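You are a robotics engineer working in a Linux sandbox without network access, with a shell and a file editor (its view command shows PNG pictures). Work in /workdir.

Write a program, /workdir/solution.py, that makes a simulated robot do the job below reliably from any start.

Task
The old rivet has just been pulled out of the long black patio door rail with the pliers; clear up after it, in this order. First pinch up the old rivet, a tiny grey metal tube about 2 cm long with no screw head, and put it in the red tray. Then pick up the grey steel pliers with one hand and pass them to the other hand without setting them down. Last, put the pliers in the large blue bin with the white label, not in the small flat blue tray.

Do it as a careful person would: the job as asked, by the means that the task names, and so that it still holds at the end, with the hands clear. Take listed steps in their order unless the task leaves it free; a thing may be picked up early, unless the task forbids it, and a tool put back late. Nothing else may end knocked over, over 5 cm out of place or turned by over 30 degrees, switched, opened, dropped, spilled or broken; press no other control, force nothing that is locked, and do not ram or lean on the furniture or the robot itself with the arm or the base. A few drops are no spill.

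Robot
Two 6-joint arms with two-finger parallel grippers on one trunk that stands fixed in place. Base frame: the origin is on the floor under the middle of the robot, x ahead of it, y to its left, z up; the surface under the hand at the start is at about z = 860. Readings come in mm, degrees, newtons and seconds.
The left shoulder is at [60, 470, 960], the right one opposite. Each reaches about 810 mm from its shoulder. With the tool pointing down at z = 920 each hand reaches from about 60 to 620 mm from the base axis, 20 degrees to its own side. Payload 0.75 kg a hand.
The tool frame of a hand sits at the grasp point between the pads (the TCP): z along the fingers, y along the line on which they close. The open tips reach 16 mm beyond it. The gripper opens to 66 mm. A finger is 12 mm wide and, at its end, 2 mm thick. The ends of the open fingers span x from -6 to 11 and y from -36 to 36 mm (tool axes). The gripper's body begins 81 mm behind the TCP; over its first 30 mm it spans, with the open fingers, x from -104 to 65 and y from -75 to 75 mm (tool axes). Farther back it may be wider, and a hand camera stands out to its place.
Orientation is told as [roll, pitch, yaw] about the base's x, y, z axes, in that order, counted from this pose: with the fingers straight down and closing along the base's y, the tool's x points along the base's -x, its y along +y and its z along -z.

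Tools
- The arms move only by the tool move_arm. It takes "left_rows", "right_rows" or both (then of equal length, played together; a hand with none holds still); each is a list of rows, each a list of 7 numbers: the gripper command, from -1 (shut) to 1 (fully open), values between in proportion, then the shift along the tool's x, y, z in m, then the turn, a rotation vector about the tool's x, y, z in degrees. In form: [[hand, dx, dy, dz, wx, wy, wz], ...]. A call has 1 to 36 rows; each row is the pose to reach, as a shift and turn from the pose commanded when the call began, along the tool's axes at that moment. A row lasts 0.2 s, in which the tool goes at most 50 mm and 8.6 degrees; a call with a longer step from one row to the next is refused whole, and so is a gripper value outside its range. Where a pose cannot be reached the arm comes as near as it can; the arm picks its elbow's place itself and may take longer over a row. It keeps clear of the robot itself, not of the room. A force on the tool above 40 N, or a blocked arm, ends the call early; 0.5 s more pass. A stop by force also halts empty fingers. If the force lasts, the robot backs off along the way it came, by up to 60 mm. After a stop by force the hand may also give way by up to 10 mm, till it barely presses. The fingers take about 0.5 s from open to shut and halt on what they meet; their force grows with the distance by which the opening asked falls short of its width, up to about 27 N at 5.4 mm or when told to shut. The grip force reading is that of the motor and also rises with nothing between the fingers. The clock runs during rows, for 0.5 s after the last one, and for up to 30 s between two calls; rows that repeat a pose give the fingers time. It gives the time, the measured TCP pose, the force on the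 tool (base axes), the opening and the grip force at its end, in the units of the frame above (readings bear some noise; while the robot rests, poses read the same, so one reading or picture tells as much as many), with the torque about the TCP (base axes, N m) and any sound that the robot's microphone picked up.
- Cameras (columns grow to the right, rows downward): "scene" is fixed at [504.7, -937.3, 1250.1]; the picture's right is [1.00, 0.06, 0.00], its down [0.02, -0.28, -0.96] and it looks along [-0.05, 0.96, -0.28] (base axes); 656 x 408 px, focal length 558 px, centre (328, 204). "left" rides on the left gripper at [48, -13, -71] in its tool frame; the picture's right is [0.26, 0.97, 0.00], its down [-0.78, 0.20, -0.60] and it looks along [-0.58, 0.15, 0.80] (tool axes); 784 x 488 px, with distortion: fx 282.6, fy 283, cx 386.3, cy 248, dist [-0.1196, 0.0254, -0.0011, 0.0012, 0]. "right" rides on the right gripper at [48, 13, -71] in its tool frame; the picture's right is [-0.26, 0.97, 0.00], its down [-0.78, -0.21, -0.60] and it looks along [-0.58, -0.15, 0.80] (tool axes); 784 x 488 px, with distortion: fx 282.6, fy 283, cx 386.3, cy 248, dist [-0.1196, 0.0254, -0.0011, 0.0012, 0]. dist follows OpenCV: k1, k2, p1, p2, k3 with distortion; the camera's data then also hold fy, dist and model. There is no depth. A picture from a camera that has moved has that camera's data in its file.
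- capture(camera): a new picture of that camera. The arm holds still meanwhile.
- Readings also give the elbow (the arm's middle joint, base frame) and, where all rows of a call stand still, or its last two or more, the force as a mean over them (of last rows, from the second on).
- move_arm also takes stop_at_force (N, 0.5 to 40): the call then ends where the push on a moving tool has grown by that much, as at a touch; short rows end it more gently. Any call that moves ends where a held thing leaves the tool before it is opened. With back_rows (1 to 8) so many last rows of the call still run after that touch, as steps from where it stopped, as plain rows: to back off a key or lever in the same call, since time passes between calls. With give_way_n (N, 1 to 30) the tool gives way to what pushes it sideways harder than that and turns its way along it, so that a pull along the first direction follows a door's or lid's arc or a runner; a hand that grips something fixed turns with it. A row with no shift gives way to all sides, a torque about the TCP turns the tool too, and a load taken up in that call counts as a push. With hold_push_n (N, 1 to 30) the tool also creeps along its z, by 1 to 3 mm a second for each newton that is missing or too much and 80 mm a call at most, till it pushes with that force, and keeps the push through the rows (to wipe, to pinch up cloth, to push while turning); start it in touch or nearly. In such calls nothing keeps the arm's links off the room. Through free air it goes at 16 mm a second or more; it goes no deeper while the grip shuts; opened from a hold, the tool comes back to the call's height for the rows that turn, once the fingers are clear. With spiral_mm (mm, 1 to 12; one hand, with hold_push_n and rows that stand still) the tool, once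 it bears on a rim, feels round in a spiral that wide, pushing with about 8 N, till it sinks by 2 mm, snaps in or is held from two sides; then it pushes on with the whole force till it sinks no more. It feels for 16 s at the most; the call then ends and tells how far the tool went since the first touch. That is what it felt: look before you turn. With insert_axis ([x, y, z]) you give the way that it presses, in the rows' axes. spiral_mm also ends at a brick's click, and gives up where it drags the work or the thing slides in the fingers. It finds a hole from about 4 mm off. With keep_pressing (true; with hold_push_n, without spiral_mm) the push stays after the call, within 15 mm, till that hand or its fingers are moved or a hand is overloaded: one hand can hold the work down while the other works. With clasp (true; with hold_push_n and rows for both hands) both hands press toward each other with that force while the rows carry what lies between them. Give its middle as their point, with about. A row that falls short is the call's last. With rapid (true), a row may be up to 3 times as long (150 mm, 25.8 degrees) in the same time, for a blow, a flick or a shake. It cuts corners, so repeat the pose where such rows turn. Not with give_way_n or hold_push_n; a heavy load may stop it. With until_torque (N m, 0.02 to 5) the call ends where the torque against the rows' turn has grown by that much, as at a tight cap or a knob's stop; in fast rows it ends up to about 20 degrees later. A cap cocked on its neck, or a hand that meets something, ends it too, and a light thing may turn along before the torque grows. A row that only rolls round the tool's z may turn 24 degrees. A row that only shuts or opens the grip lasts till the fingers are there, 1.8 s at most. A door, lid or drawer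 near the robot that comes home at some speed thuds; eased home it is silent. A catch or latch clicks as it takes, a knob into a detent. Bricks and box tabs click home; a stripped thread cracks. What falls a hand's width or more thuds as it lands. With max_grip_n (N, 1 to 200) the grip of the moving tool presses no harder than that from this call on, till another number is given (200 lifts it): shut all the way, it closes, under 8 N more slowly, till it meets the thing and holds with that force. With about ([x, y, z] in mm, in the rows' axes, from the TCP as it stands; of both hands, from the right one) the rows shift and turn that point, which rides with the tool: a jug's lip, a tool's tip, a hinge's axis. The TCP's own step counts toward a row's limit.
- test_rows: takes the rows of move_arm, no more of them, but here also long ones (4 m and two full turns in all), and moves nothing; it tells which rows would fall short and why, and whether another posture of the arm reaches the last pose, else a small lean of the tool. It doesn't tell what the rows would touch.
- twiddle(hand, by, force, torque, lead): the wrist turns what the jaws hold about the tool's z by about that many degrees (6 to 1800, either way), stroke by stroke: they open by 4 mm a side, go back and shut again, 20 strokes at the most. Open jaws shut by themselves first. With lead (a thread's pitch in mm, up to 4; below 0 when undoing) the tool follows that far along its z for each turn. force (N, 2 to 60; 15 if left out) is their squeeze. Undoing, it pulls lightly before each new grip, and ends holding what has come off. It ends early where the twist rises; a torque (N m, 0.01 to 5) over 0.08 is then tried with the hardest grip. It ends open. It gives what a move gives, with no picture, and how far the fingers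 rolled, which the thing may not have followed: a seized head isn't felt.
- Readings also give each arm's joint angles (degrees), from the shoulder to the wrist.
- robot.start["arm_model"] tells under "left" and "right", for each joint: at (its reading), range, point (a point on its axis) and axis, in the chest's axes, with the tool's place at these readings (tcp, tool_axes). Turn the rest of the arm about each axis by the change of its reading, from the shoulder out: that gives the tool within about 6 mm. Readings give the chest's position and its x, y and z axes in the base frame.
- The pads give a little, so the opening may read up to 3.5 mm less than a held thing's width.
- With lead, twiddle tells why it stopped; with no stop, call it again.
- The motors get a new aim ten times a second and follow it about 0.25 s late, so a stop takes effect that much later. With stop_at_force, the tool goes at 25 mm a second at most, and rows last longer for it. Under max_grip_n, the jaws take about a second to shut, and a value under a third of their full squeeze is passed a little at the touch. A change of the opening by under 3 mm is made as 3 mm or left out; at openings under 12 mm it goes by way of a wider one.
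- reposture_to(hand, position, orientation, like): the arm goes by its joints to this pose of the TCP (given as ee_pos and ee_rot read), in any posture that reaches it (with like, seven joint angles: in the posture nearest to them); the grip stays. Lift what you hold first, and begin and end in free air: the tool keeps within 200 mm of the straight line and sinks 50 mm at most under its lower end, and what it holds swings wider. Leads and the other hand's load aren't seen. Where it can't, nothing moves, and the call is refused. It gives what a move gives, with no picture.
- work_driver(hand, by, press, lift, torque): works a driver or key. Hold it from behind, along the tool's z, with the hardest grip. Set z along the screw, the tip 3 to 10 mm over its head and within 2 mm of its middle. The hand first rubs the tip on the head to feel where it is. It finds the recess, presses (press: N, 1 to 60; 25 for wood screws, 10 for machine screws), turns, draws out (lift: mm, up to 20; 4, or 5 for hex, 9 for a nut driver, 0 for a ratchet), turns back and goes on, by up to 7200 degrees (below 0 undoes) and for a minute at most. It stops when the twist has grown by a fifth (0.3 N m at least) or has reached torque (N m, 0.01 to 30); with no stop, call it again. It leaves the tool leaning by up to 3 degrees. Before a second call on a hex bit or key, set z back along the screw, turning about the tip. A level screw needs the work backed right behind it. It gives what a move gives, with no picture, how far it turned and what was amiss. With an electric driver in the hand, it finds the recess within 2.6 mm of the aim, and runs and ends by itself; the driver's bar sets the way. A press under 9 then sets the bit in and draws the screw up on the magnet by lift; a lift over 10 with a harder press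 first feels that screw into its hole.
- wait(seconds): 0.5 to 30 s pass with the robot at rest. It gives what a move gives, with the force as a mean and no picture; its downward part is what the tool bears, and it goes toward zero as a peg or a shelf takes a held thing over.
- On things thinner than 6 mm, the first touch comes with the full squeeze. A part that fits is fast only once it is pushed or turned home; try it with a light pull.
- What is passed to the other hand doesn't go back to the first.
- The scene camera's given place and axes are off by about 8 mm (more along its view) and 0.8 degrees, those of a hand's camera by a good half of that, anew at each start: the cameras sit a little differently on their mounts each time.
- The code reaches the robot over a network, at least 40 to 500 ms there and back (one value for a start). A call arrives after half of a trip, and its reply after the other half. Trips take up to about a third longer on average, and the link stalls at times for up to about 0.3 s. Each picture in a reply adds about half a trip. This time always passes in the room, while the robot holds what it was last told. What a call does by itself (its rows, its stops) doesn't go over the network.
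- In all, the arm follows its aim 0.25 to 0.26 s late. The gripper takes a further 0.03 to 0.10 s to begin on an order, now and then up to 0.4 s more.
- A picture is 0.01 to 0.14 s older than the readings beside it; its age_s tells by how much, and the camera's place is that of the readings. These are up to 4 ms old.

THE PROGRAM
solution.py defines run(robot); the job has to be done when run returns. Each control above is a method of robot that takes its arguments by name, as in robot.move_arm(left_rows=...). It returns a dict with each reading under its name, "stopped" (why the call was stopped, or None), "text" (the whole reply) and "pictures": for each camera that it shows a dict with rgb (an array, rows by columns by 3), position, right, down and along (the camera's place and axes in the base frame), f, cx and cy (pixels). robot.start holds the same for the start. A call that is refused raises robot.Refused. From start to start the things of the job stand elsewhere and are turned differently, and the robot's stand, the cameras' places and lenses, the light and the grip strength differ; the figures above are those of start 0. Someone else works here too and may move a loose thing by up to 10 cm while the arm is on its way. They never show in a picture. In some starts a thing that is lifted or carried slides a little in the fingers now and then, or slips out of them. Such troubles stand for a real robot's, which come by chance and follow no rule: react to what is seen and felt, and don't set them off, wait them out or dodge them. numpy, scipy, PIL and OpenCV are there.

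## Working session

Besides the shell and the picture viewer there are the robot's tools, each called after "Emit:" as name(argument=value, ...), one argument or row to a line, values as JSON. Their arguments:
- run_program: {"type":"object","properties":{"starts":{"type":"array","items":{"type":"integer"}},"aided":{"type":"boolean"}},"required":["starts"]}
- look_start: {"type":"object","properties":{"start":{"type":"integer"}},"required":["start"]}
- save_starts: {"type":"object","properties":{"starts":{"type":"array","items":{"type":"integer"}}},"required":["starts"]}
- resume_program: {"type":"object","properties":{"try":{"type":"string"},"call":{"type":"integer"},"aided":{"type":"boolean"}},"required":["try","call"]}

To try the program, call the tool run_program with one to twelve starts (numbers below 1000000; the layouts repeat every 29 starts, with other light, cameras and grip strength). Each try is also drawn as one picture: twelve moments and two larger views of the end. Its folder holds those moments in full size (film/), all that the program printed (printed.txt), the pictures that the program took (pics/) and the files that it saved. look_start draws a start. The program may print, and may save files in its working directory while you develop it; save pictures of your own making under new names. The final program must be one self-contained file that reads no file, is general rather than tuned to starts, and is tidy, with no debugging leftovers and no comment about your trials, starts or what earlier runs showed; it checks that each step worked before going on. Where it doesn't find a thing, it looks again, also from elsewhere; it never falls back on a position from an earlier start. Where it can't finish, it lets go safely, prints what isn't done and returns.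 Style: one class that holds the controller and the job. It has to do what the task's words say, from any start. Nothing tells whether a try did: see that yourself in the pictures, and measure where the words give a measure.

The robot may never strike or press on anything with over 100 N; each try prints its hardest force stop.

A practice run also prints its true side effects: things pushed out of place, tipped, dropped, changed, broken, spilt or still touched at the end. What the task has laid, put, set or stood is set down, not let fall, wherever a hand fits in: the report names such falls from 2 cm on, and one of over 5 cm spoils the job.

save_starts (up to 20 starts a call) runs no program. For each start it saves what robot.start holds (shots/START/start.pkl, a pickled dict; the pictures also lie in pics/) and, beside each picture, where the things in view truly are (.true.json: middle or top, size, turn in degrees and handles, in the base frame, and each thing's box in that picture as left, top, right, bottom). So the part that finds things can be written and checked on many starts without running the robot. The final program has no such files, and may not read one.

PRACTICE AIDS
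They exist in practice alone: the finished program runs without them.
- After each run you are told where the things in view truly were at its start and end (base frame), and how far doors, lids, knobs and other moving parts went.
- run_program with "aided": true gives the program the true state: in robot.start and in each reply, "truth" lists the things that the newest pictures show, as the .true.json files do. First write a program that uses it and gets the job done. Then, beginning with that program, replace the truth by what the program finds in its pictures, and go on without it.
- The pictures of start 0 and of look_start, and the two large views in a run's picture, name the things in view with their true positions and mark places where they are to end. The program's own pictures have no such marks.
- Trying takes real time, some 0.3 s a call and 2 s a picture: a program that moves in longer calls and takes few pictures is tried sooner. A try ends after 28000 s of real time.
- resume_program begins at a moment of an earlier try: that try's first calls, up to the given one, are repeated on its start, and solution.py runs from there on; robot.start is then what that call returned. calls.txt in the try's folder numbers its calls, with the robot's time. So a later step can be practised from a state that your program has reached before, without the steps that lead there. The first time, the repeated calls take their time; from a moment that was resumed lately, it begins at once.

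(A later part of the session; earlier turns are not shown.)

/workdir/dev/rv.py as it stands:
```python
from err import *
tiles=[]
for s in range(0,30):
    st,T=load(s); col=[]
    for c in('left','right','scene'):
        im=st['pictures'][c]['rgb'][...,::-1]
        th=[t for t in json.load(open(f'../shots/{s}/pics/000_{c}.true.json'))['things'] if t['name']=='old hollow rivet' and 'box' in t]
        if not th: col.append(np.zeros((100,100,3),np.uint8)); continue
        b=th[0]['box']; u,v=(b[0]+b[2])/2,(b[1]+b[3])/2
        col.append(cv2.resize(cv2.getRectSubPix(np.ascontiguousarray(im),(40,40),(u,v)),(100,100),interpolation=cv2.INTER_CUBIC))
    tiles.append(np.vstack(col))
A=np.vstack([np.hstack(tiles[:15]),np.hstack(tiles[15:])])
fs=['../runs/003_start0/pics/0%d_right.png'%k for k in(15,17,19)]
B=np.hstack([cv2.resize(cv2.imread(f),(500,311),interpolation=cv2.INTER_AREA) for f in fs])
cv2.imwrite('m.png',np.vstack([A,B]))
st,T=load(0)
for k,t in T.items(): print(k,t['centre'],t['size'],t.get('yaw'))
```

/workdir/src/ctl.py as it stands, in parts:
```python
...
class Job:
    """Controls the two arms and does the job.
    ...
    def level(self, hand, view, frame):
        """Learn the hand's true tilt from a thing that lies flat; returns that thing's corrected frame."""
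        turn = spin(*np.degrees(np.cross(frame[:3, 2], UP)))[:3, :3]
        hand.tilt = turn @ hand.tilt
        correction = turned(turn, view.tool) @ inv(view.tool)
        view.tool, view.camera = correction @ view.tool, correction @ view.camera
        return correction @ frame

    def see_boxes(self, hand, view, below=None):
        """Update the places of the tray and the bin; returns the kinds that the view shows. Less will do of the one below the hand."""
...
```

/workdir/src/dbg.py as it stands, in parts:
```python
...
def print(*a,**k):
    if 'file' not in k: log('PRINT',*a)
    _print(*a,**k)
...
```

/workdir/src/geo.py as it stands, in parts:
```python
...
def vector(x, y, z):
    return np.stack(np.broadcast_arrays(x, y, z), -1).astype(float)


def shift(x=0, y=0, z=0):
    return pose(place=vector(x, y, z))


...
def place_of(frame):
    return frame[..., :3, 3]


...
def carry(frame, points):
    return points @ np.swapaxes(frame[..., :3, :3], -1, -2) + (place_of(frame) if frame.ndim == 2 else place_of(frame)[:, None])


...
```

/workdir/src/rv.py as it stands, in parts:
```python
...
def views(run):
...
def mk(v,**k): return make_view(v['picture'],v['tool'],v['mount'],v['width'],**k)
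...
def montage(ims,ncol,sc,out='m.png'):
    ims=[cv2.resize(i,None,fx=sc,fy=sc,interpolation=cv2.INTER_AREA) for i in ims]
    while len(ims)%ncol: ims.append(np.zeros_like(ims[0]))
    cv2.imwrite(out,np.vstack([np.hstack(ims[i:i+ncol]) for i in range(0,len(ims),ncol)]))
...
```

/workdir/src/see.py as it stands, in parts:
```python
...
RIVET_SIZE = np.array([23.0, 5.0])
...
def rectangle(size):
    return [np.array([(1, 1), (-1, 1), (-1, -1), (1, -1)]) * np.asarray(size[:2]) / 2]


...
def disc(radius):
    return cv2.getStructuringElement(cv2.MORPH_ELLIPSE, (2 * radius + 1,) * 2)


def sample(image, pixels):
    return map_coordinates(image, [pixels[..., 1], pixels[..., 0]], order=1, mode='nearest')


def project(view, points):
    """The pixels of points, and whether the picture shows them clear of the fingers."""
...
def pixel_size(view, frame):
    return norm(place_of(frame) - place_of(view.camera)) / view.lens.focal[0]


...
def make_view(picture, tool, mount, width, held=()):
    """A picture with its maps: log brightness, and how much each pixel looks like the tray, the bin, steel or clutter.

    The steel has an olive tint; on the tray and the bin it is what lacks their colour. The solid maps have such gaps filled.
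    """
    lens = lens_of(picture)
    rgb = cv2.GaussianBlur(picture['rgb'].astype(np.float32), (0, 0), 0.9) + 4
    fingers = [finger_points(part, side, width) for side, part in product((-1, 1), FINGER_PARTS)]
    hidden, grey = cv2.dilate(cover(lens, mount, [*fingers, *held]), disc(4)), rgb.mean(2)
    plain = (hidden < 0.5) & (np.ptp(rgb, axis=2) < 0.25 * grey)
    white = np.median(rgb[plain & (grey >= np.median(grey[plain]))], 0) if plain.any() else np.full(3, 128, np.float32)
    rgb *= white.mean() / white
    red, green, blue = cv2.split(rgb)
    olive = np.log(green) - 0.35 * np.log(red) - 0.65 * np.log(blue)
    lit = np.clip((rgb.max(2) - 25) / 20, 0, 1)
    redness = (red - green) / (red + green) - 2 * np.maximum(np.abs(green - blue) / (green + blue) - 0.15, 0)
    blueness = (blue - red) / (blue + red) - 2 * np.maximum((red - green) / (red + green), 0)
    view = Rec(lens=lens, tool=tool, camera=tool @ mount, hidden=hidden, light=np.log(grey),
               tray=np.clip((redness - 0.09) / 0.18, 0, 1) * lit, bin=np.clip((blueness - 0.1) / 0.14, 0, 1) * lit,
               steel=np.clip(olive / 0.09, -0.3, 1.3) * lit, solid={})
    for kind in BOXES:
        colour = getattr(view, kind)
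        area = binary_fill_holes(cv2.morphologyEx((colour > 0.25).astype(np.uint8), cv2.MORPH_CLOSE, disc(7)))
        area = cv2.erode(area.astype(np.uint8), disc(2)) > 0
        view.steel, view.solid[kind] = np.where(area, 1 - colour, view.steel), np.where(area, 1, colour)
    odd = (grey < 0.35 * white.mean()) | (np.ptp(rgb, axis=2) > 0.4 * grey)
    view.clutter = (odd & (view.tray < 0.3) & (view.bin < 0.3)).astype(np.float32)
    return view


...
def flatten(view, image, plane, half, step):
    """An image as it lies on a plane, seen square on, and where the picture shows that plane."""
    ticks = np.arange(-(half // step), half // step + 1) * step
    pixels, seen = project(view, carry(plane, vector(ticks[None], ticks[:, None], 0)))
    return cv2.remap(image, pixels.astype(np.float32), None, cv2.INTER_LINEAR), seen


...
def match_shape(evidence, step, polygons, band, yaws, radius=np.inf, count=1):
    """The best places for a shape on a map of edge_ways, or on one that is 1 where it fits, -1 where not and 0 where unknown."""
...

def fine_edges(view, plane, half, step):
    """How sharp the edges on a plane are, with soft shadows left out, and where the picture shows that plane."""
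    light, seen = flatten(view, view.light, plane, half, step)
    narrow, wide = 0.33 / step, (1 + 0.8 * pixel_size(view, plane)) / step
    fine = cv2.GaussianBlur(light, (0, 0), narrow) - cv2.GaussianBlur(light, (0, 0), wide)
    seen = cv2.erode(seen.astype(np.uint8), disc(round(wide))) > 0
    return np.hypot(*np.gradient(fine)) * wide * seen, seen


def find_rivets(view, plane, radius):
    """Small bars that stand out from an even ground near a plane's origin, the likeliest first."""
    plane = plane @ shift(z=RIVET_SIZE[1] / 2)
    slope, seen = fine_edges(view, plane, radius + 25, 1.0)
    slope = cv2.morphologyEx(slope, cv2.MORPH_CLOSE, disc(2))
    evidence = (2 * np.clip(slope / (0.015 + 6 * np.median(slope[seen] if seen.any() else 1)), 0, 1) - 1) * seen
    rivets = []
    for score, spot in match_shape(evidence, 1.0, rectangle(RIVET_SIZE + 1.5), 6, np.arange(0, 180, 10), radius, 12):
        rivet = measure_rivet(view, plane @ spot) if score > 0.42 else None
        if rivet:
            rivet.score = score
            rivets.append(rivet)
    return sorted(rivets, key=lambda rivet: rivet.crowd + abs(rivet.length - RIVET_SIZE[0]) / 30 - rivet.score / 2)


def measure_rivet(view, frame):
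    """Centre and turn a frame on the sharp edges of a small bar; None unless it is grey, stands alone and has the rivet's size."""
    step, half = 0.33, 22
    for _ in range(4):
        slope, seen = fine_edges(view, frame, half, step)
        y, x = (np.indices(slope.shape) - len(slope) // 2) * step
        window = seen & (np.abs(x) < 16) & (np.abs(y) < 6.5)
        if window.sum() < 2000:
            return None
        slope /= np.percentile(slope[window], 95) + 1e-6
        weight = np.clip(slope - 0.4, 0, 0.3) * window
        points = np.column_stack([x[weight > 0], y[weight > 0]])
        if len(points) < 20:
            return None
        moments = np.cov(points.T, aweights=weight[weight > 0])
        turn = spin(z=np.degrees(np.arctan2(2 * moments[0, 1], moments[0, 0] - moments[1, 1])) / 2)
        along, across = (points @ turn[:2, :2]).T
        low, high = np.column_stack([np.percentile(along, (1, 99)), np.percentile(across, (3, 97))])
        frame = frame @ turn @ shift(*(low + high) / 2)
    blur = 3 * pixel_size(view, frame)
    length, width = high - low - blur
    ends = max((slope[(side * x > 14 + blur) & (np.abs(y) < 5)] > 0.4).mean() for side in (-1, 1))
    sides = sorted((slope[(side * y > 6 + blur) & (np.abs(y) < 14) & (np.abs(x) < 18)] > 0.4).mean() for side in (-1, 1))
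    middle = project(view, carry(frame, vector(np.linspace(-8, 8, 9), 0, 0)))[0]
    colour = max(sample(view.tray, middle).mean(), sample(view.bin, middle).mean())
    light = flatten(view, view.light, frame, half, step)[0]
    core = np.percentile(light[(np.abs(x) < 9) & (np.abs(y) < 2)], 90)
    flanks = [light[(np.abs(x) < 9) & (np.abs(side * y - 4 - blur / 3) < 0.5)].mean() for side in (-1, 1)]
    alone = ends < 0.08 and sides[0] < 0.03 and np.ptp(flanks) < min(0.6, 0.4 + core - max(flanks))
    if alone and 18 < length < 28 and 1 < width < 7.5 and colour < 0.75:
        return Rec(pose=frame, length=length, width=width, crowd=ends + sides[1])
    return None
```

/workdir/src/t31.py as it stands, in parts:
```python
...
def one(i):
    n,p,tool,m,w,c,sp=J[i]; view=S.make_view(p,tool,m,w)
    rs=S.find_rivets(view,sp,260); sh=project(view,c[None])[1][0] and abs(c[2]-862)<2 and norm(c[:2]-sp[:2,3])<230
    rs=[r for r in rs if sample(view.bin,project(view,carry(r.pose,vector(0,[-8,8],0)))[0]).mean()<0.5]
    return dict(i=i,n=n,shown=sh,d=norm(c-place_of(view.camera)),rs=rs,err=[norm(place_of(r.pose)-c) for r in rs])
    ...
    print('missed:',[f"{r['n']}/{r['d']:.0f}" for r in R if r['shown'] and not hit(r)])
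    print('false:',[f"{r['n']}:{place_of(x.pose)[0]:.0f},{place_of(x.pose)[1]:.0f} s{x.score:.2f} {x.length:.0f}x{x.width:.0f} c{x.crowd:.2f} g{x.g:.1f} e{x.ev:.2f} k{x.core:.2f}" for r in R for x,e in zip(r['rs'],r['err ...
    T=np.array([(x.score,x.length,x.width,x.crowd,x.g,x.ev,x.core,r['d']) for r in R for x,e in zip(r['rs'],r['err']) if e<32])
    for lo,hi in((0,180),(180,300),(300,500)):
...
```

```bash
cd /workdir/src; sed -i 's/ g{x.g:.1f} e{x.ev:.2f} k{x.core:.2f}//; s/,x.g,x.ev,x.core//' t31.py
python3 - <<'E'
s=open('see.py').read()
old=s[s.index('def fine_edges'):s.index('def find_rivets')]
new='''def fine_edges(view, plane, half, step):
    """How sharp the edges on a plane are along y and x, with soft shadows left out, and where the picture shows that plane."""
    light, seen = flatten(view, view.light, plane, half, step)
    narrow, wide = 0.33 / step, (1 + 0.8 * pixel_size(view, plane)) / step
    fine = cv2.GaussianBlur(light, (0, 0), narrow) - cv2.GaussianBlur(light, (0, 0), wide)
    seen = cv2.erode(seen.astype(np.uint8), disc(round(wide))) > 0
    return np.abs(np.gradient(fine)) * wide * seen, seen


'''
s=s.replace(old,new)
s=s.replace('''    slope, seen = fine_edges(view, plane, radius + 25, 1.0)
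    slope = cv2.morphologyEx(slope, cv2.MORPH_CLOSE, disc(2))''','''    slopes, seen = fine_edges(view, plane, radius + 25, 1.0)
    slope = cv2.morphologyEx(np.hypot(*slopes), cv2.MORPH_CLOSE, disc(2))''')
s=s.replace('''        slope, seen = fine_edges(view, frame, half, step)
        y, x = (np.indices(slope.shape) - len(slope) // 2) * step''','''        slopes, seen = fine_edges(view, frame, half, step)
        y, x = (np.indices(seen.shape) - len(seen) // 2) * step''')
s=s.replace('''        slope /= np.percentile(slope[window], 95) + 1e-6
''','''        slopes /= np.percentile(np.hypot(*slopes)[window], 95) + 1e-6
        slope = np.hypot(*slopes)
''')
s=s.replace('''ends = max((slope[(side * x > 14 + blur) & (np.abs(y) < 5)] > 0.4).mean() for side in (-1, 1))''','''lengthwise = (slope > 0.4) & (slopes[0] > slopes[1])
    ends = max(lengthwise[(side * x > 14 + blur) & (np.abs(y) < 5)].mean() for side in (-1, 1))''')
open('see.py','w').write(s)
E
time python3 t31.py see_v5; time python3 t31.py see
```

```text
views 276 shown 159 hit 124
missed: ['015_start13 20/240', '015_start13 25/154', '015_start13 28/248', '015_start13 30/249', '015_start13 32/236', '015_start13 38/272', '015_start13 40/275', '015_start13 42/233', '015_start13 48/272', '015_start13 60/226', '015_start13 63/345', '015_start13 66/295', '015_start9 35/250', '015_start9 42/164', '015_start9 46/249', '015_start9 111/122', '015_start9 120/247', '015_start9 128/247', '015_start5 0/366', '015_start6 0/343', '015_start11 0/349', '015_start14 0/369', '2 left/350', '4 right/363', '5 right/366', '6 right/343', '8 right/418', '11 left/349', '14 left/369', '15 left/352', '18 left/353', '20 left/363', '21 right/374', '26 left/350', '27 left/353']
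false: ['015_start13 42:301,-60 s0.43 28x5 c0.01', '015_start9 7:395,130 s0.43 28x4 c0.07', '015_start11 20:585,-130 s0.46 20x7 c0.42']
0 55 [[0.45, 0.52, 0.62, 0.68, 0.71], [22.04, 22.69, 23.66, 24.62, 25.86], [3.01, 3.08, 3.68, 5.17, 5.99], [0.0, 0.0, 0.0, 0.09, 0.12]]
180 45 [[0.42, 0.48, 0.66, 0.71, 0.71], [19.49, 20.48, 22.5, 23.81, 24.94], [1.99, 2.62, 3.31, 5.16, 6.66], [0.0, 0.0, 0.0, 0.19, 0.37]]
300 35 [[0.48, 0.53, 0.64, 0.7, 0.72], [18.6, 20.08, 22.25, 22.93, 25.11], [1.63, 1.95, 2.87, 4.19, 6.07], [0.0, 0.0, 0.0, 0.0, 0.0]]
views 276 shown 159 hit 130
missed: ['015_start13 20/240', '015_start13 25/154', '015_start13 48/272', '015_start13 60/226', '015_start13 63/345', '015_start13 66/295', '015_start9 35/250', '015_start9 42/164', '015_start9 46/249', '015_start9 111/122', '015_start9 120/247', '015_start9 128/247', '015_start5 0/366', '015_start6 0/343', '015_start11 0/349', '015_start14 0/369', '2 left/350', '4 right/363', '5 right/366', '6 right/343', '8 right/418', '11 left/349', '14 left/369', '15 left/352', '18 left/353', '20 left/363', '21 right/374', '26 left/350', '27 left/353']
false: ['009_start19 12:475,195 s0.48 19x5 c0.51', '009_start19 32:471,189 s0.49 18x5 c0.43', '015_start13 42:301,-60 s0.43 28x5 c0.01', '015_start9 0:208,-193 s0.42 27x6 c0.02', '015_start9 7:395,130 s0.43 28x4 c0.07', '015_start11 20:585,-130 s0.46 20x7 c0.42']
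0 55 [[0.45, 0.52, 0.62, 0.68, 0.71], [22.04, 22.69, 23.66, 24.62, 25.86], [3.01, 3.08, 3.68, 5.17, 5.99], [0.0, 0.0, 0.0, 0.04, 0.12]]
180 51 [[0.42, 0.48, 0.66, 0.71, 0.71], [19.49, 20.48, 22.57, 23.81, 24.94], [1.99, 2.63, 3.32, 4.95, 6.66], [0.0, 0.0, 0.0, 0.16, 0.37]]
300 35 [[0.48, 0.53, 0.64, 0.7, 0.72], [18.6, 20.08, 22.25, 22.93, 25.11], [1.63, 1.95, 2.87, 4.19, 6.07], [0.0, 0.0, 0.0, 0.0, 0.0]]
real	1m9.988s
user	2m5.924s
sys	0m11.481s

real	1m20.042s
user	2m13.640s
sys	0m23.387s
```

```bash
cd /workdir/src; cat > t30.py <<'E'
from rv import *
import see,inspect
src=inspect.getsource(see.measure_rivet).replace("    if alone and","    print('      at',place_of(frame),'len %.1f w %.1f ends %.2f sides %.2f %.2f colour %.2f flanks %.2f core %.2f'%(length,width,ends,*sides,colour,np.ptp(flanks),core-max(flanks)))\n    if alone and")
exec(src,vars(see))
ims=[]
for spec in sys.argv[1:]:
  run,calls=spec.split(':'); calls=[int(c) for c in calls.split(',')]
  for v in views(run):
    if v['call'] not in calls: continue
    x,y=v['truth']['old hollow rivet']['centre'][:2]
    view=mk(v); Job.see_boxes(Rec(places={},level=lambda h,v,f:Job.level(None,h,v,f)),Rec(tilt=np.eye(3)),view)
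    plane=shift(x,y,862.5)
    slopes, seen = fine_edges(view, plane, 60, 1.0)[:2]
    slope = cv2.morphologyEx(np.hypot(*slopes), cv2.MORPH_CLOSE, disc(2))
    thr=0.015 + 6 * np.median(slope[seen])
    evidence = (2 * np.clip(slope / thr, 0, 1) - 1) * seen
    sc,spot=match_shape(evidence, 1.0, rectangle(RIVET_SIZE + 1.5), 6, np.arange(0, 180, 10), 30, 1)[0]
    print(run,v['call'],'score %.2f thr %.3f px %.2f'%(sc,thr,pixel_size(view,plane))); r=see.measure_rivet(view,plane@spot)
    l=np.dstack([flatten(view,v['picture']['rgb'][...,k].astype(np.float32),plane,60,1.0)[0] for k in (2,1,0)])
    ims+=[np.uint8(l),cv2.cvtColor(np.uint8(evidence*127+128),cv2.COLOR_GRAY2BGR)]
montage(ims,6,2)
E
python3 t30.py 015_start13:20,25,48 015_start9:35,42,46,111,120,128
```

```text
015_start13 20 score 0.57 thr 0.071 px 0.85
      at [372.6 -85.  862.5] len 28.2 w 6.7 ends 0.02 sides 0.03 0.19 colour 0.00 flanks 0.27 core 0.13
015_start13 25 score 0.56 thr 0.094 px 0.54
      at [370.9 -84.  862.5] len 29.5 w 8.8 ends 0.04 sides 0.08 0.20 colour 0.00 flanks 0.34 core 0.12
015_start13 48 score 0.46 thr 0.143 px 0.96
      at [352.5 -64.7 862.5] len 28.1 w 1.6 ends 0.45 sides 0.00 0.24 colour 0.00 flanks 1.80 core -1.15
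015_start9 35 score 0.44 thr 0.052 px 0.88
      at [ 420.6 -176.2  862.5] len 27.7 w 8.5 ends 0.35 sides 0.00 0.24 colour 0.27 flanks 0.16 core 0.34
015_start9 42 score 0.44 thr 0.061 px 0.58
      at [ 420.8 -174.   862.5] len 25.0 w 3.5 ends 0.00 sides 0.00 0.02 colour 0.00 flanks 0.72 core 0.24
015_start9 46 score 0.44 thr 0.052 px 0.88
      at [ 447.5 -171.9  862.5] len 28.7 w 3.5 ends 0.62 sides 0.00 0.12 colour 0.94 flanks 0.38 core -0.11
015_start9 111 score 0.51 thr 0.075 px 0.43
      at [ 424.  -194.   862.5] len 25.5 w 4.6 ends 0.00 sides 0.00 0.10 colour 0.00 flanks 0.16 core 0.54
015_start9 120 score 0.39 thr 0.050 px 0.87
      at [ 422.8 -211.1  862.5] len 28.3 w 8.5 ends 0.39 sides 0.00 0.27 colour 0.09 flanks 0.40 core 0.08
015_start9 128 score 0.42 thr 0.051 px 0.87
      at [ 445.1 -208.8  862.5] len 28.7 w 6.8 ends 0.67 sides 0.00 0.00 colour 0.94 flanks 0.34 core -0.14
```

View /workdir/src/m.png

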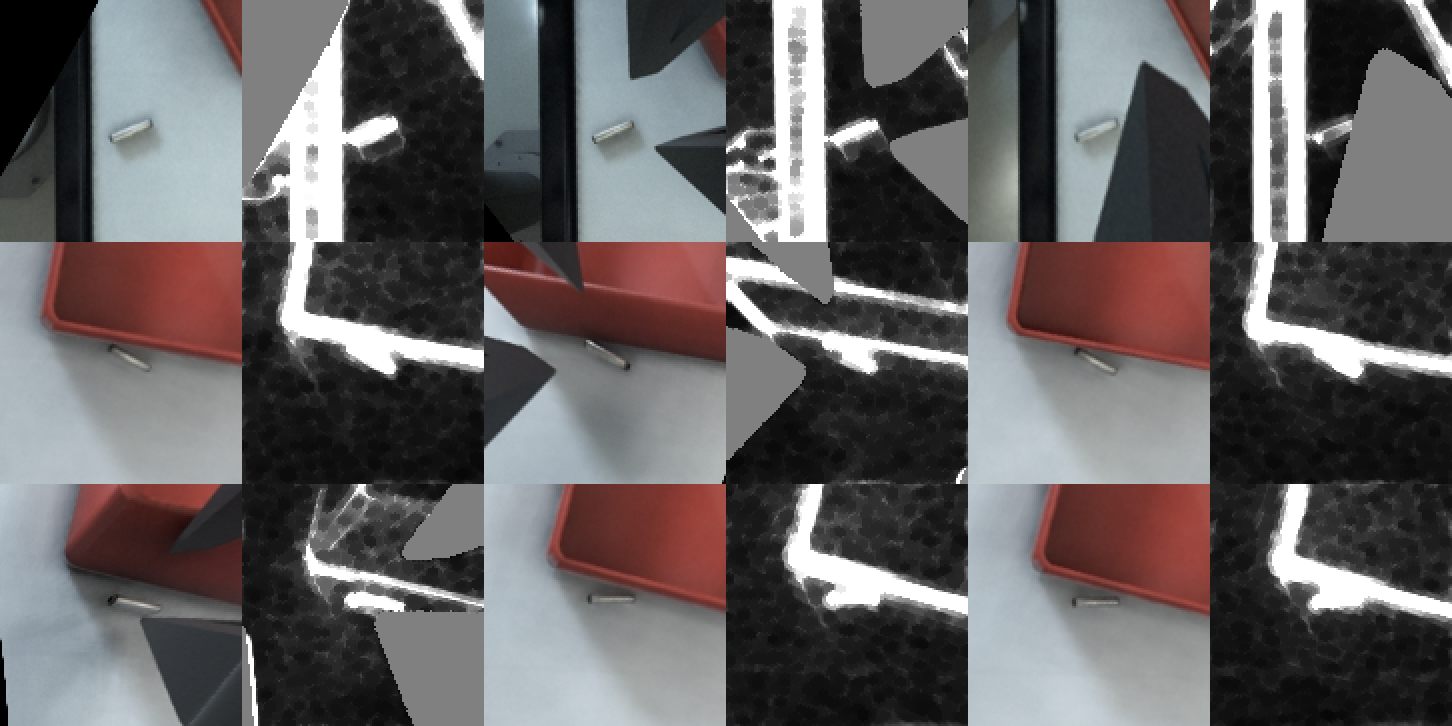

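```bash
cd /workdir/src; cp see_v5.py see.py
python3 - <<'E'
s=open('see.py').read()
old=s[s.index('def fine_edges'):s.index('def find_rivets')]
new='''def fine_edges(view, plane, half, step):
    """How sharp the edges on a plane are, with soft shadows left out, and where the picture shows bare bench there."""
    (light, seen), (things, _) = (flatten(view, image, plane, half, step) for image in (view.light, view.things))
    narrow, wide = 0.33 / step, (1 + 0.8 * pixel_size(view, plane)) / step
    things = cv2.morphologyEx((things > 0.5).astype(np.uint8), cv2.MORPH_OPEN, disc(round(4 / step)))
    seen = (seen & (cv2.dilate(things, disc(round(wide))) == 0)).astype(np.float32)
    sharp, soft = (cv2.GaussianBlur(light * seen, (0, 0), blur) / (cv2.GaussianBlur(seen, (0, 0), blur) + 1e-6) for blur in (narrow, wide))
    seen = cv2.erode(seen, disc(round(1 / step))) > 0
    return np.hypot(*np.gradient(sharp - soft)) * wide * seen, seen


'''
s=s.replace(old,new)
s=s.replace('''    view.clutter = (odd''','''    view.things = np.maximum.reduce([odd, *view.solid.values()]).astype(np.float32)
    view.clutter = (odd''')
s=s.replace('''    middle = project(view, carry(frame, vector(np.linspace(-8, 8, 9), 0, 0)))[0]
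    colour = max(sample(view.tray, middle).mean(), sample(view.bin, middle).mean())
''','').replace(' and colour < 0.75','')
open('see.py','w').write(s)
s=open('t30.py').read()
s=s.replace('colour %.2f ','').replace('colour,','').replace('slopes, seen','slope, seen').replace('np.hypot(*slopes)','slope')
open('t30.py','w').write(s)
s=open('t31.py').read()
s=s.replace("    rs=[r for r in rs if sample(view.bin","    if sys.argv[1]=='see_v5': rs=[r for r in rs if sample(view.bin")
open('t31.py','w').write(s)
E
python3 t30.py 015_start13:20,25,48 015_start9:35,42,46,111,120,128; python3 t31.py see; grep -h "foreign_area tray" ../runs/01[345]_*/log.txt | awk '{print $NF}' | sort -n | tr '\n' ' '
```

```text
015_start13 20 score 0.57 thr 0.059 px 0.85
      at [375.9 -85.3 862.5] len 21.9 w 5.0 ends 0.62 sides 0.00 0.00 flanks 0.26 core 0.16
015_start13 25 score 0.60 thr 0.069 px 0.54
      at [375.1 -84.3 862.5] len 22.2 w 4.3 ends 0.37 sides 0.00 0.00 flanks 0.34 core 0.18
015_start13 48 score 0.48 thr 0.073 px 0.96
      at [373.3 -85.5 862.5] len 19.9 w 5.0 ends 0.67 sides 0.00 0.02 flanks 0.14 core 0.14
015_start9 35 score 0.56 thr 0.042 px 0.88
      at [ 423.1 -172.1  862.5] len 21.3 w 2.6 ends 0.00 sides 0.00 0.00 flanks 0.42 core 0.19
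015_start9 42 score 0.44 thr 0.052 px 0.58
      at [ 420.2 -172.4  862.5] len 25.3 w 3.2 ends 0.00 sides 0.00 0.00 flanks 0.76 core 0.16
015_start9 46 score 0.47 thr 0.042 px 0.88
      at [ 421.9 -170.2  862.5] len 20.5 w 2.6 ends 0.00 sides 0.00 0.00 flanks 0.41 core 0.17
015_start9 111 score 0.46 thr 0.063 px 0.43
      at [ 424.  -193.9  862.5] len 25.1 w 4.3 ends 0.00 sides 0.00 0.00 flanks 0.15 core 0.55
015_start9 120 score 0.50 thr 0.044 px 0.87
      at [ 419.4 -208.7  862.5] len 21.5 w 2.7 ends 0.00 sides 0.00 0.00 flanks 0.48 core 0.07
015_start9 128 score 0.52 thr 0.043 px 0.87
      at [ 419.8 -207.   862.5] len 21.1 w 2.7 ends 0.00 sides 0.00 0.00 flanks 0.46 core 0.02
views 276 shown 159 hit 123
missed: ['015_start13 20/240', '015_start13 25/154', '015_start13 28/248', '015_start13 30/249', '015_start13 32/236', '015_start13 38/272', '015_start13 40/275', '015_start13 42/233', '015_start13 48/272', '015_start13 60/226', '015_start13 63/345', '015_start13 66/295', '015_start9 37/253', '015_start9 42/164', '015_start9 48/244', '015_start9 56/129', '015_start9 69/122', '015_start9 120/247', '015_start9 122/249', '015_start9 128/247', '015_start9 130/248', '015_start5 0/366', '015_start6 0/343', '015_start11 0/349', '015_start14 0/369', '4 right/363', '5 right/366', '6 right/343', '8 right/418', '11 left/349', '14 left/369', '18 left/353', '20 left/363', '21 right/374', '26 left/350', '27 left/353']
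false: ['009_start7 66:327,-92 s0.45 25x3 c0.00', '009_start19 20:473,195 s0.44 26x7 c0.37', '009_start19 67:471,192 s0.43 26x7 c0.42', '009_start0 0:359,222 s0.45 26x6 c0.00', '009_start0 30:487,286 s0.43 27x2 c0.02', '009_start0 80:670,214 s0.42 19x6 c0.34', '015_start13 0:224,65 s0.45 27x7 c0.08', '015_start13 25:282,-305 s0.45 26x7 c0.23', '015_start13 66:322,-242 s0.46 20x7 c0.00', '015_start9 37:362,-380 s0.42 18x4 c0.00', '015_start9 106:368,-347 s0.46 27x7 c0.01', '015_start9 120:366,-347 s0.46 27x7 c0.07', '015_start5 0:204,65 s0.43 21x6 c0.04', '015_start11 0:347,242 s0.44 22x5 c0.11', '015_start11 20:615,-167 s0.43 26x7 c0.18', '015_start11 20:585,-130 s0.42 20x7 c0.42', '0 left:359,222 s0.42 26x6 c0.00', '16 left:409,216 s0.43 26x6 c0.06', '27 left:364,215 s0.42 27x7 c0.01']
0 54 [[0.43, 0.49, 0.6, 0.65, 0.66], [22.04, 22.69, 23.64, 24.62, 25.86], [3.01, 3.08, 3.7, 5.13, 5.99], [0.0, 0.0, 0.0, 0.0, 0.08]]
180 35 [[0.47, 0.52, 0.66, 0.69, 0.7], [20.42, 20.48, 22.98, 23.8, 24.25], [2.57, 2.62, 3.29, 3.81, 4.6], [0.0, 0.0, 0.0, 0.0, 0.01]]
300 36 [[0.51, 0.53, 0.6, 0.66, 0.66], [18.73, 19.52, 22.25, 23.13, 23.18], [1.53, 1.61, 2.75, 3.53, 3.57], [0.0, 0.0, 0.0, 0.0, 0.0]]
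0 0 0 0 0 0 0 0 0 0 0 0 0 0 0 0 0 0 0 0 0 0 0 0 0 0 0 0 0 0 0 0 0 0 0 0 0 0 0 0 0 0 0 0 0 0 0 0 95 97 99 99 102 103 104 105 106 109 109 109 110 111 128 138 
```

View /workdir/src/m.png

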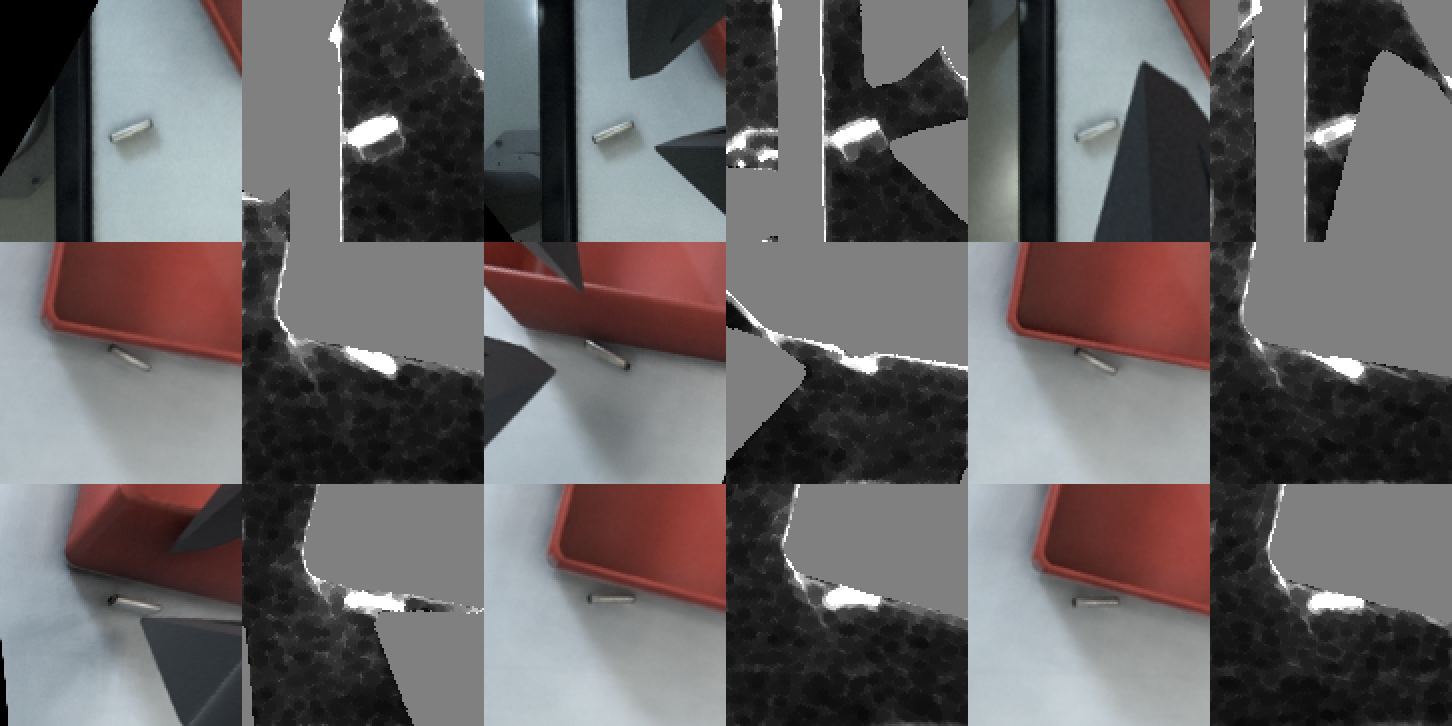

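```bash
cd /workdir/src; 
python3 - <<'E'
s=open('see.py').read()
s=s.replace("cv2.dilate(things, disc(round(wide))) == 0","cv2.dilate(things, disc(round(1.6 * wide))) == 0")
s=s.replace("""    flanks = [light[(np.abs(x) < 9) & (np.abs(side * y - 4 - blur / 3) < 0.5)].mean() for side in (-1, 1)]
    alone = ends < 0.08 and sides[0] < 0.03 and np.ptp(flanks) < min(0.6, 0.4 + core - max(flanks))
""","""    strips = [seen & (np.abs(x) < 9) & (np.abs(side * y - 4 - blur / 3) < 0.5) for side in (-1, 1)]
    flanks = [light[strip].mean() for strip in strips if strip.any()] or [np.inf]
    alone = ends < 0.08 and sides[0] < 0.03 and max(flanks) < min(min(flanks) + 0.6, 0.2 + (core + min(flanks)) / 2)
""")
s=s.replace("crowd=ends + sides[1])","crowd=ends + sides[1], k=core-max(flanks), p=np.ptp(flanks), sn=seen[(np.abs(x)<20)&(np.abs(y)<12)].mean(), g=max(flanks)-np.percentile(view.light[view.hidden<0.5],75))")
open('see.py','w').write(s)
s=open('t31.py').read()
s=s.replace('c{x.crowd:.2f}','c{x.crowd:.2f} k{x.k:.2f} p{x.p:.2f} n{x.sn:.2f} g{x.g:.1f}').replace("x.crowd,r['d']","x.crowd,x.k,x.p,x.sn,x.g,r['d']")
open('t31.py','w').write(s)
E
python3 t30.py 015_start13:20,25,48 015_start9:35,42,46,111,120,128; python3 t31.py see
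```

```text
015_start13 20 score 0.58 thr 0.059 px 0.85
      at [375.9 -85.3 862.5] len 21.9 w 5.0 ends 0.49 sides 0.00 0.00 flanks 0.26 core 0.16
015_start13 25 score 0.61 thr 0.067 px 0.54
      at [375.2 -84.4 862.5] len 21.6 w 4.3 ends 0.28 sides 0.00 0.00 flanks 0.34 core 0.18
015_start13 48 score 0.47 thr 0.073 px 0.96
      at [373.4 -85.5 862.5] len 19.6 w 5.0 ends 0.54 sides 0.00 0.00 flanks 0.14 core 0.14
015_start9 35 score 0.53 thr 0.042 px 0.88
      at [ 422.9 -171.4  862.5] len 20.8 w 1.3 ends 0.00 sides 0.00 0.00 flanks 0.30 core 0.18
015_start9 42 score 0.39 thr 0.052 px 0.58
      at [ 420.1 -171.9  862.5] len 24.7 w 3.3 ends 0.00 sides 0.00 0.00 flanks 0.00 core 0.11
015_start9 46 score 0.43 thr 0.042 px 0.88
      at [ 421.9 -169.3  862.5] len 19.8 w 2.3 ends 0.00 sides 0.00 0.00 flanks 0.00 core 0.16
015_start9 111 score 0.46 thr 0.062 px 0.43
      at [ 424.  -194.   862.5] len 25.1 w 3.9 ends 0.00 sides 0.00 0.00 flanks 0.11 core 0.56
015_start9 120 score 0.48 thr 0.043 px 0.87
      at [ 419.3 -208.4  862.5] len 21.1 w 2.0 ends 0.00 sides 0.00 0.00 flanks 0.46 core 0.07
015_start9 128 score 0.51 thr 0.043 px 0.87
      at [ 419.7 -206.9  862.5] len 21.1 w 2.3 ends 0.00 sides 0.00 0.00 flanks 0.46 core 0.02
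views 276 shown 159 hit 124
missed: ['015_start13 20/240', '015_start13 25/154', '015_start13 28/248', '015_start13 30/249', '015_start13 32/236', '015_start13 38/272', '015_start13 40/275', '015_start13 42/233', '015_start13 48/272', '015_start13 60/226', '015_start13 63/345', '015_start13 66/295', '015_start9 37/253', '015_start9 42/164', '015_start9 48/244', '015_start9 51/157', '015_start9 56/129', '015_start9 122/249', '015_start9 128/247', '015_start9 130/248', '015_start5 0/366', '015_start6 0/343', '015_start11 0/349', '015_start14 0/369', '4 right/363', '5 right/366', '6 right/343', '8 right/418', '11 left/349', '14 left/369', '18 left/353', '20 left/363', '21 right/374', '26 left/350', '27 left/353']
false: ['009_start19 3:433,179 s0.45 20x5 c0.00 k0.17 p0.36 n0.75 g-0.3', '009_start19 12:476,198 s0.43 24x6 c0.39 k-0.07 p0.29 n0.88 g-0.2', '009_start19 20:472,193 s0.45 24x7 c0.39 k-0.08 p0.26 n0.84 g-0.2', '009_start19 32:472,191 s0.45 24x6 c0.36 k-0.05 p0.28 n0.87 g-0.2', '009_start19 43:470,189 s0.43 21x6 c0.34 k-0.12 p0.25 n0.86 g-0.2', '009_start19 51:469,188 s0.44 21x6 c0.42 k-0.08 p0.25 n0.86 g-0.2', '009_start19 67:470,191 s0.44 24x7 c0.39 k-0.11 p0.25 n0.86 g-0.2', '009_start19 74:472,191 s0.45 23x5 c0.27 k-0.01 p0.24 n0.90 g-0.2', '009_start19 86:469,190 s0.45 25x7 c0.43 k-0.14 p0.23 n0.87 g-0.2', '009_start17 0:372,274 s0.45 26x1 c0.07 k-0.23 p0.00 n0.63 g-0.1', '009_start17 73:627,-44 s0.56 24x4 c0.00 k-0.16 p0.00 n0.64 g-0.0', '009_start0 0:357,223 s0.48 22x4 c0.02 k0.25 p0.00 n0.56 g-0.7', '009_start0 0:395,154 s0.48 25x1 c0.08 k-0.19 p0.00 n0.62 g-0.0', '009_start0 80:670,214 s0.42 19x6 c0.36 k0.17 p0.14 n1.00 g-0.4', '015_start13 0:224,65 s0.45 27x7 c0.08 k-0.09 p0.06 n1.00 g-0.4', '015_start13 25:283,-305 s0.47 26x6 c0.13 k0.06 p0.26 n0.90 g-0.6',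 '015_start13 66:321,-242 s0.45 19x7 c0.00 k-0.12 p0.19 n0.78 g-0.6', '015_start9 0:212,-155 s0.43 25x3 c0.00 k-0.39 p0.00 n0.57 g-0.8', '015_start9 81:345,-400 s0.49 20x2 c0.00 k-0.05 p0.00 n0.57 g0.1', '015_start9 106:368,-347 s0.45 27x7 c0.01 k-0.13 p0.06 n0.67 g-0.2', '015_start9 120:366,-347 s0.46 27x7 c0.07 k-0.09 p0.07 n0.66 g-0.2', '015_start5 0:204,65 s0.43 21x6 c0.04 k-0.02 p0.23 n0.61 g-0.5', '015_start5 0:404,224 s0.43 27x2 c0.02 k-0.14 p0.00 n0.65 g-0.1', '015_start11 0:392,172 s0.46 25x2 c0.00 k-0.29 p0.00 n0.63 g-0.1', '015_start11 0:346,241 s0.43 24x3 c0.12 k0.28 p0.05 n0.69 g-0.5', '015_start11 20:615,-167 s0.43 26x7 c0.18 k-0.09 p0.09 n1.00 g-0.3', '015_start11 20:585,-130 s0.42 20x7 c0.42 k0.36 p0.02 n1.00 g-0.3', '015_start11 23:675,236 s0.47 25x5 c0.05 k0.11 p0.34 n0.81 g0.2', '015_start11 26:735,3 s0.53 18x3 c0.00 k0.12 p0.00 n0.66 g-0.3', '0 left:357,223 s0.46 23x4 c0.02 k0.25 p0.00 n0.56 g-0.7', '0 left:399,154 s0.45 26x1 c0.07 k-0.20 p0.00 n0.62 g-0.0', '1 left:340,179 s0.43 24x4 c0.01 k0.28 p0.00 n0.57 g-0.7', '1 left:379,111 s0.51 22x1 c0.07 k-0.20 p0.00 n0.60 g-0.1', '4 left:374,200 s0.48 24x2 c0.00 k-0.09 p0.00 n0.66 g0.0', '11 left:392,172 s0.46 26x1 c0.00 k-0.28 p0.00 n0.62 g-0.1', '13 left:403,241 s0.44 26x5 c0.06 k0.37 p0.00 n0.54 g-0.6', '15 left:355,208 s0.44 26x5 c0.00 k0.15 p0.00 n0.49 g-0.5', '16 left:408,217 s0.46 23x4 c0.03 k0.39 p0.00 n0.55 g-0.7', '18 left:416,183 s0.48 25x1 c0.00 k-0.25 p0.00 n0.61 g-0.0', '21 left:394,115 s0.49 26x1 c0.06 k-0.20 p0.00 n0.61 g-0.2', '22 left:384,94 s0.49 26x1 c0.05 k-0.18 p0.00 n0.60 g-0.2', '27 left:363,216 s0.44 25x5 c0.01 k0.24 p0.00 n0.61 g-0.6', '27 left:408,149 s0.48 26x1 c0.02 k-0.24 p0.00 n0.61 g-0.1']
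0 54 [[0.43, 0.47, 0.6, 0.65, 0.66], [22.04, 22.69, 23.69, 24.77, 25.86], [3.01, 3.08, 3.7, 5.18, 5.99], [0.0, 0.0, 0.0, 0.0, 0.08], [0.06, 0.1, 0.17, 0.48, 0.58], [0.02, 0.04, 0.31, 0.42, 0.48], [0.52, 0.83, 0.93, 1.0, 1.0], [-0.84, -0.67, -0.27, -0.15, -0.05]]
180 36 [[0.44, 0.47, 0.66, 0.69, 0.7], [19.84, 20.48, 22.94, 23.8, 24.25], [1.62, 1.99, 3.29, 3.81, 4.6], [0.0, 0.0, 0.0, 0.0, 0.01], [0.0, 0.03, 0.11, 0.2, 0.24], [0.0, 0.05, 0.16, 0.3, 0.46], [0.6, 0.66, 1.0, 1.0, 1.0], [-0.47, -0.43, -0.12, -0.03, -0.02]]
300 36 [[0.51, 0.53, 0.6, 0.66, 0.66], [18.73, 19.52, 22.25, 23.13, 23.18], [1.53, 1.61, 2.75, 3.53, 3.57], [0.0, 0.0, 0.0, 0.0, 0.0], [-0.09, -0.08, 0.01, 0.14, 0.18], [0.0, 0.01, 0.12, 0.23, 0.25], [0.61, 0.73, 1.0, 1.0, 1.0], [-0.13, -0.11, 0.02, 0.14, 0.2]]
```

```bash
cd /workdir/src; 
python3 - <<'E'
s=open('see.py').read()
old=s[s.index('def fine_edges'):s.index('def find_rivets')]
new='''def fine_edges(view, plane, half, step):
    """How sharp the edges on a plane are, with soft shadows left out, and where the picture shows bare bench there."""
    (light, seen), (things, _) = (flatten(view, image, plane, half, step) for image in (view.light, view.things))
    narrow, wide = 0.33 / step, (1 + 0.8 * pixel_size(view, plane)) / step
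    things = cv2.morphologyEx((things > 0.5).astype(np.uint8), cv2.MORPH_OPEN, disc(round(3 / step)))
    seen = (seen & (cv2.dilate(things, disc(round(1.3 * wide))) == 0)).astype(np.float32)
    sharp, soft = (cv2.GaussianBlur(light * seen, (0, 0), blur) / (cv2.GaussianBlur(seen, (0, 0), blur) + 1e-6) for blur in (narrow, wide))
    seen = cv2.erode(seen, disc(round(1 / step))) > 0
    return np.hypot(*np.gradient(sharp - soft)) * wide * seen, seen


'''
s=s.replace(old,new)
s=s.replace("step, half = 0.33, 22","step, half = 0.33, 26")
s=s.replace("slope[(side * x > 14 + blur) & (np.abs(y) < 5)]","slope[(side * x > 14 + blur) & (np.abs(x) < 22) & (np.abs(y) < 5)]")
open('see.py','w').write(s)
s=open('t31.py').read()
s=s.replace("if e>40]","if e>40 and x.k>-0.1 and x.width>1.5 and x.crowd<0.3]")
open('t31.py','w').write(s)
E
python3 t30.py 015_start13:20,25,48 015_start9:35,42,46,111,120,128; python3 t31.py see
```

```text
015_start13 20 score 0.57 thr 0.059 px 0.85
      at [375.9 -85.3 862.5] len 21.9 w 5.0 ends 0.00 sides 0.00 0.00 flanks 0.26 core 0.16
015_start13 25 score 0.61 thr 0.067 px 0.54
      at [375.2 -84.4 862.5] len 21.6 w 4.3 ends 0.00 sides 0.00 0.00 flanks 0.34 core 0.18
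015_start13 48 score 0.48 thr 0.073 px 0.96
      at [373.3 -85.4 862.5] len 19.9 w 5.0 ends 0.00 sides 0.00 0.01 flanks 0.14 core 0.14
015_start9 35 score 0.56 thr 0.042 px 0.88
      at [ 422.9 -171.6  862.5] len 21.1 w 2.0 ends 0.00 sides 0.00 0.00 flanks 0.31 core 0.18
015_start9 42 score 0.40 thr 0.052 px 0.58
      at [ 420.  -172.1  862.5] len 25.0 w 3.2 ends 0.00 sides 0.00 0.00 flanks 0.00 core 0.12
015_start9 46 score 0.47 thr 0.042 px 0.88
      at [ 421.9 -169.7  862.5] len 19.9 w 2.0 ends 0.00 sides 0.00 0.00 flanks 0.00 core 0.16
015_start9 111 score 0.46 thr 0.062 px 0.43
      at [ 424.  -194.1  862.5] len 25.1 w 4.3 ends 0.00 sides 0.00 0.00 flanks 0.13 core 0.55
015_start9 120 score 0.50 thr 0.044 px 0.87
      at [ 419.3 -208.5  862.5] len 21.1 w 2.3 ends 0.00 sides 0.00 0.00 flanks 0.46 core 0.07
015_start9 128 score 0.52 thr 0.043 px 0.87
      at [ 419.6 -207.1  862.5] len 21.1 w 2.3 ends 0.00 sides 0.00 0.00 flanks 0.46 core 0.03
views 276 shown 159 hit 134
missed: ['015_start13 38/272', '015_start13 63/345', '015_start9 37/253', '015_start9 42/164', '015_start9 48/244', '015_start9 51/157', '015_start9 56/129', '015_start9 122/249', '015_start9 128/247', '015_start9 130/248', '015_start5 0/366', '015_start6 0/343', '015_start11 0/349', '015_start14 0/369', '4 right/363', '5 right/366', '6 right/343', '8 right/418', '11 left/349', '14 left/369', '18 left/353', '20 left/363', '21 right/374', '26 left/350', '27 left/353']
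false: ['009_start19 3:434,180 s0.43 23x6 c0.01 k0.27 p0.25 n0.75 g-0.4', '009_start17 0:326,339 s0.44 26x5 c0.00 k0.02 p0.00 n0.62 g-0.5', '009_start17 37:539,-340 s0.44 23x7 c0.00 k-0.01 p0.20 n0.68 g-0.6', '009_start17 37:359,-187 s0.43 28x5 c0.07 k0.02 p0.01 n0.91 g-0.2', '009_start0 0:358,223 s0.45 24x5 c0.00 k0.23 p0.00 n0.54 g-0.6', '009_start0 0:383,-278 s0.42 23x5 c0.06 k0.26 p0.21 n0.72 g0.1', '009_start0 30:676,205 s0.44 19x6 c0.20 k-0.10 p0.28 n0.90 g-0.2', '009_start0 80:670,214 s0.45 19x6 c0.15 k0.15 p0.14 n0.84 g-0.4', '015_start9 0:207,-194 s0.43 25x6 c0.00 k-0.08 p0.17 n0.79 g-0.6', '015_start9 81:346,-399 s0.49 20x2 c0.00 k-0.05 p0.00 n0.58 g0.1', '015_start9 95:358,-409 s0.45 22x3 c0.00 k1.10 p0.01 n0.42 g-0.7', '015_start9 120:366,-347 s0.46 27x7 c0.04 k-0.09 p0.07 n0.66 g-0.2', '015_start5 0:205,65 s0.42 21x6 c0.03 k-0.03 p0.18 n0.59 g-0.5', '015_start6 0:362,159 s0.45 25x4 c0.00 k0.24 p0.00 n0.56 g-0.6', '015_start11 0:346,241 s0.44 24x4 c0.06 k0.29 p0.03 n0.65 g-0.6', '015_start11 20:585,-130 s0.42 20x7 c0.13 k0.35 p0.01 n0.95 g-0.3', '015_start11 20:615,-167 s0.43 26x7 c0.16 k-0.09 p0.09 n1.00 g-0.3', '015_start11 23:675,236 s0.47 26x6 c0.06 k0.12 p0.34 n0.82 g0.2', '015_start11 26:735,3 s0.53 18x3 c0.00 k0.12 p0.00 n0.66 g-0.3', '015_start14 0:220,65 s0.45 23x6 c0.00 k-0.01 p0.20 n0.62 g-0.5', '015_start14 0:391,240 s0.49 22x4 c0.03 k0.28 p0.00 n0.64 g-0.6', '015_start14 34:589,-326 s0.45 28x7 c0.10 k-0.01 p0.21 n0.87 g-0.4', '015_start14 74:334,208 s0.43 26x3 c0.19 k0.06 p0.42 n0.94 g-0.2', '0 left:358,223 s0.46 24x5 c0.00 k0.22 p0.00 n0.55 g-0.6', '1 left:340,180 s0.43 23x4 c0.02 k0.28 p0.00 n0.58 g-0.7', '2 left:350,229 s0.43 24x5 c0.03 k0.35 p0.00 n0.61 g-0.6', '4 left:374,200 s0.44 25x2 c0.00 k-0.10 p0.00 n0.67 g0.0', '6 left:362,159 s0.43 25x5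 c0.00 k0.24 p0.00 n0.55 g-0.6', '13 left:404,241 s0.44 25x6 c0.03 k0.32 p0.00 n0.52 g-0.6', '14 left:220,64 s0.42 23x6 c0.00 k-0.01 p0.18 n0.63 g-0.5', '15 left:355,208 s0.45 26x6 c0.00 k0.13 p0.00 n0.51 g-0.5', '16 left:408,216 s0.47 24x5 c0.00 k0.38 p0.00 n0.55 g-0.7', '21 left:359,190 s0.42 22x2 c0.06 k0.33 p0.02 n0.65 g-0.6', '22 left:349,161 s0.43 26x5 c0.00 k0.21 p0.00 n0.53 g-0.6', '23 left:398,157 s0.42 26x2 c0.05 k-0.06 p0.00 n0.62 g0.0', '27 left:363,215 s0.47 25x5 c0.03 k0.23 p0.00 n0.61 g-0.6', '28 left:347,160 s0.45 25x5 c0.02 k0.22 p0.00 n0.62 g-0.6']
0 55 [[0.43, 0.47, 0.59, 0.65, 0.66], [21.82, 22.51, 23.66, 24.75, 25.86], [3.01, 3.08, 3.71, 5.23, 5.99], [0.0, 0.0, 0.0, 0.0, 0.01], [0.06, 0.1, 0.17, 0.48, 0.58], [0.01, 0.04, 0.31, 0.42, 0.48], [0.54, 0.84, 0.93, 1.0, 1.0], [-0.84, -0.67, -0.27, -0.12, -0.05]]
180 46 [[0.43, 0.47, 0.65, 0.69, 0.7], [19.71, 20.48, 22.64, 23.81, 24.57], [1.66, 2.16, 3.31, 4.68, 4.77], [0.0, 0.0, 0.0, 0.03, 0.08], [0.0, 0.03, 0.11, 0.2, 0.24], [0.04, 0.09, 0.16, 0.3, 0.46], [0.59, 0.65, 1.0, 1.0, 1.0], [-0.47, -0.43, -0.11, -0.02, 0.13]]
300 36 [[0.51, 0.53, 0.6, 0.66, 0.66], [18.73, 19.52, 22.25, 23.13, 23.18], [1.53, 1.61, 2.75, 3.53, 3.57], [0.0, 0.0, 0.0, 0.0, 0.0], [-0.09, -0.08, 0.01, 0.14, 0.18], [0.0, 0.01, 0.12, 0.23, 0.25], [0.61, 0.73, 1.0, 1.0, 1.0], [-0.13, -0.11, 0.02, 0.14, 0.2]]
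```

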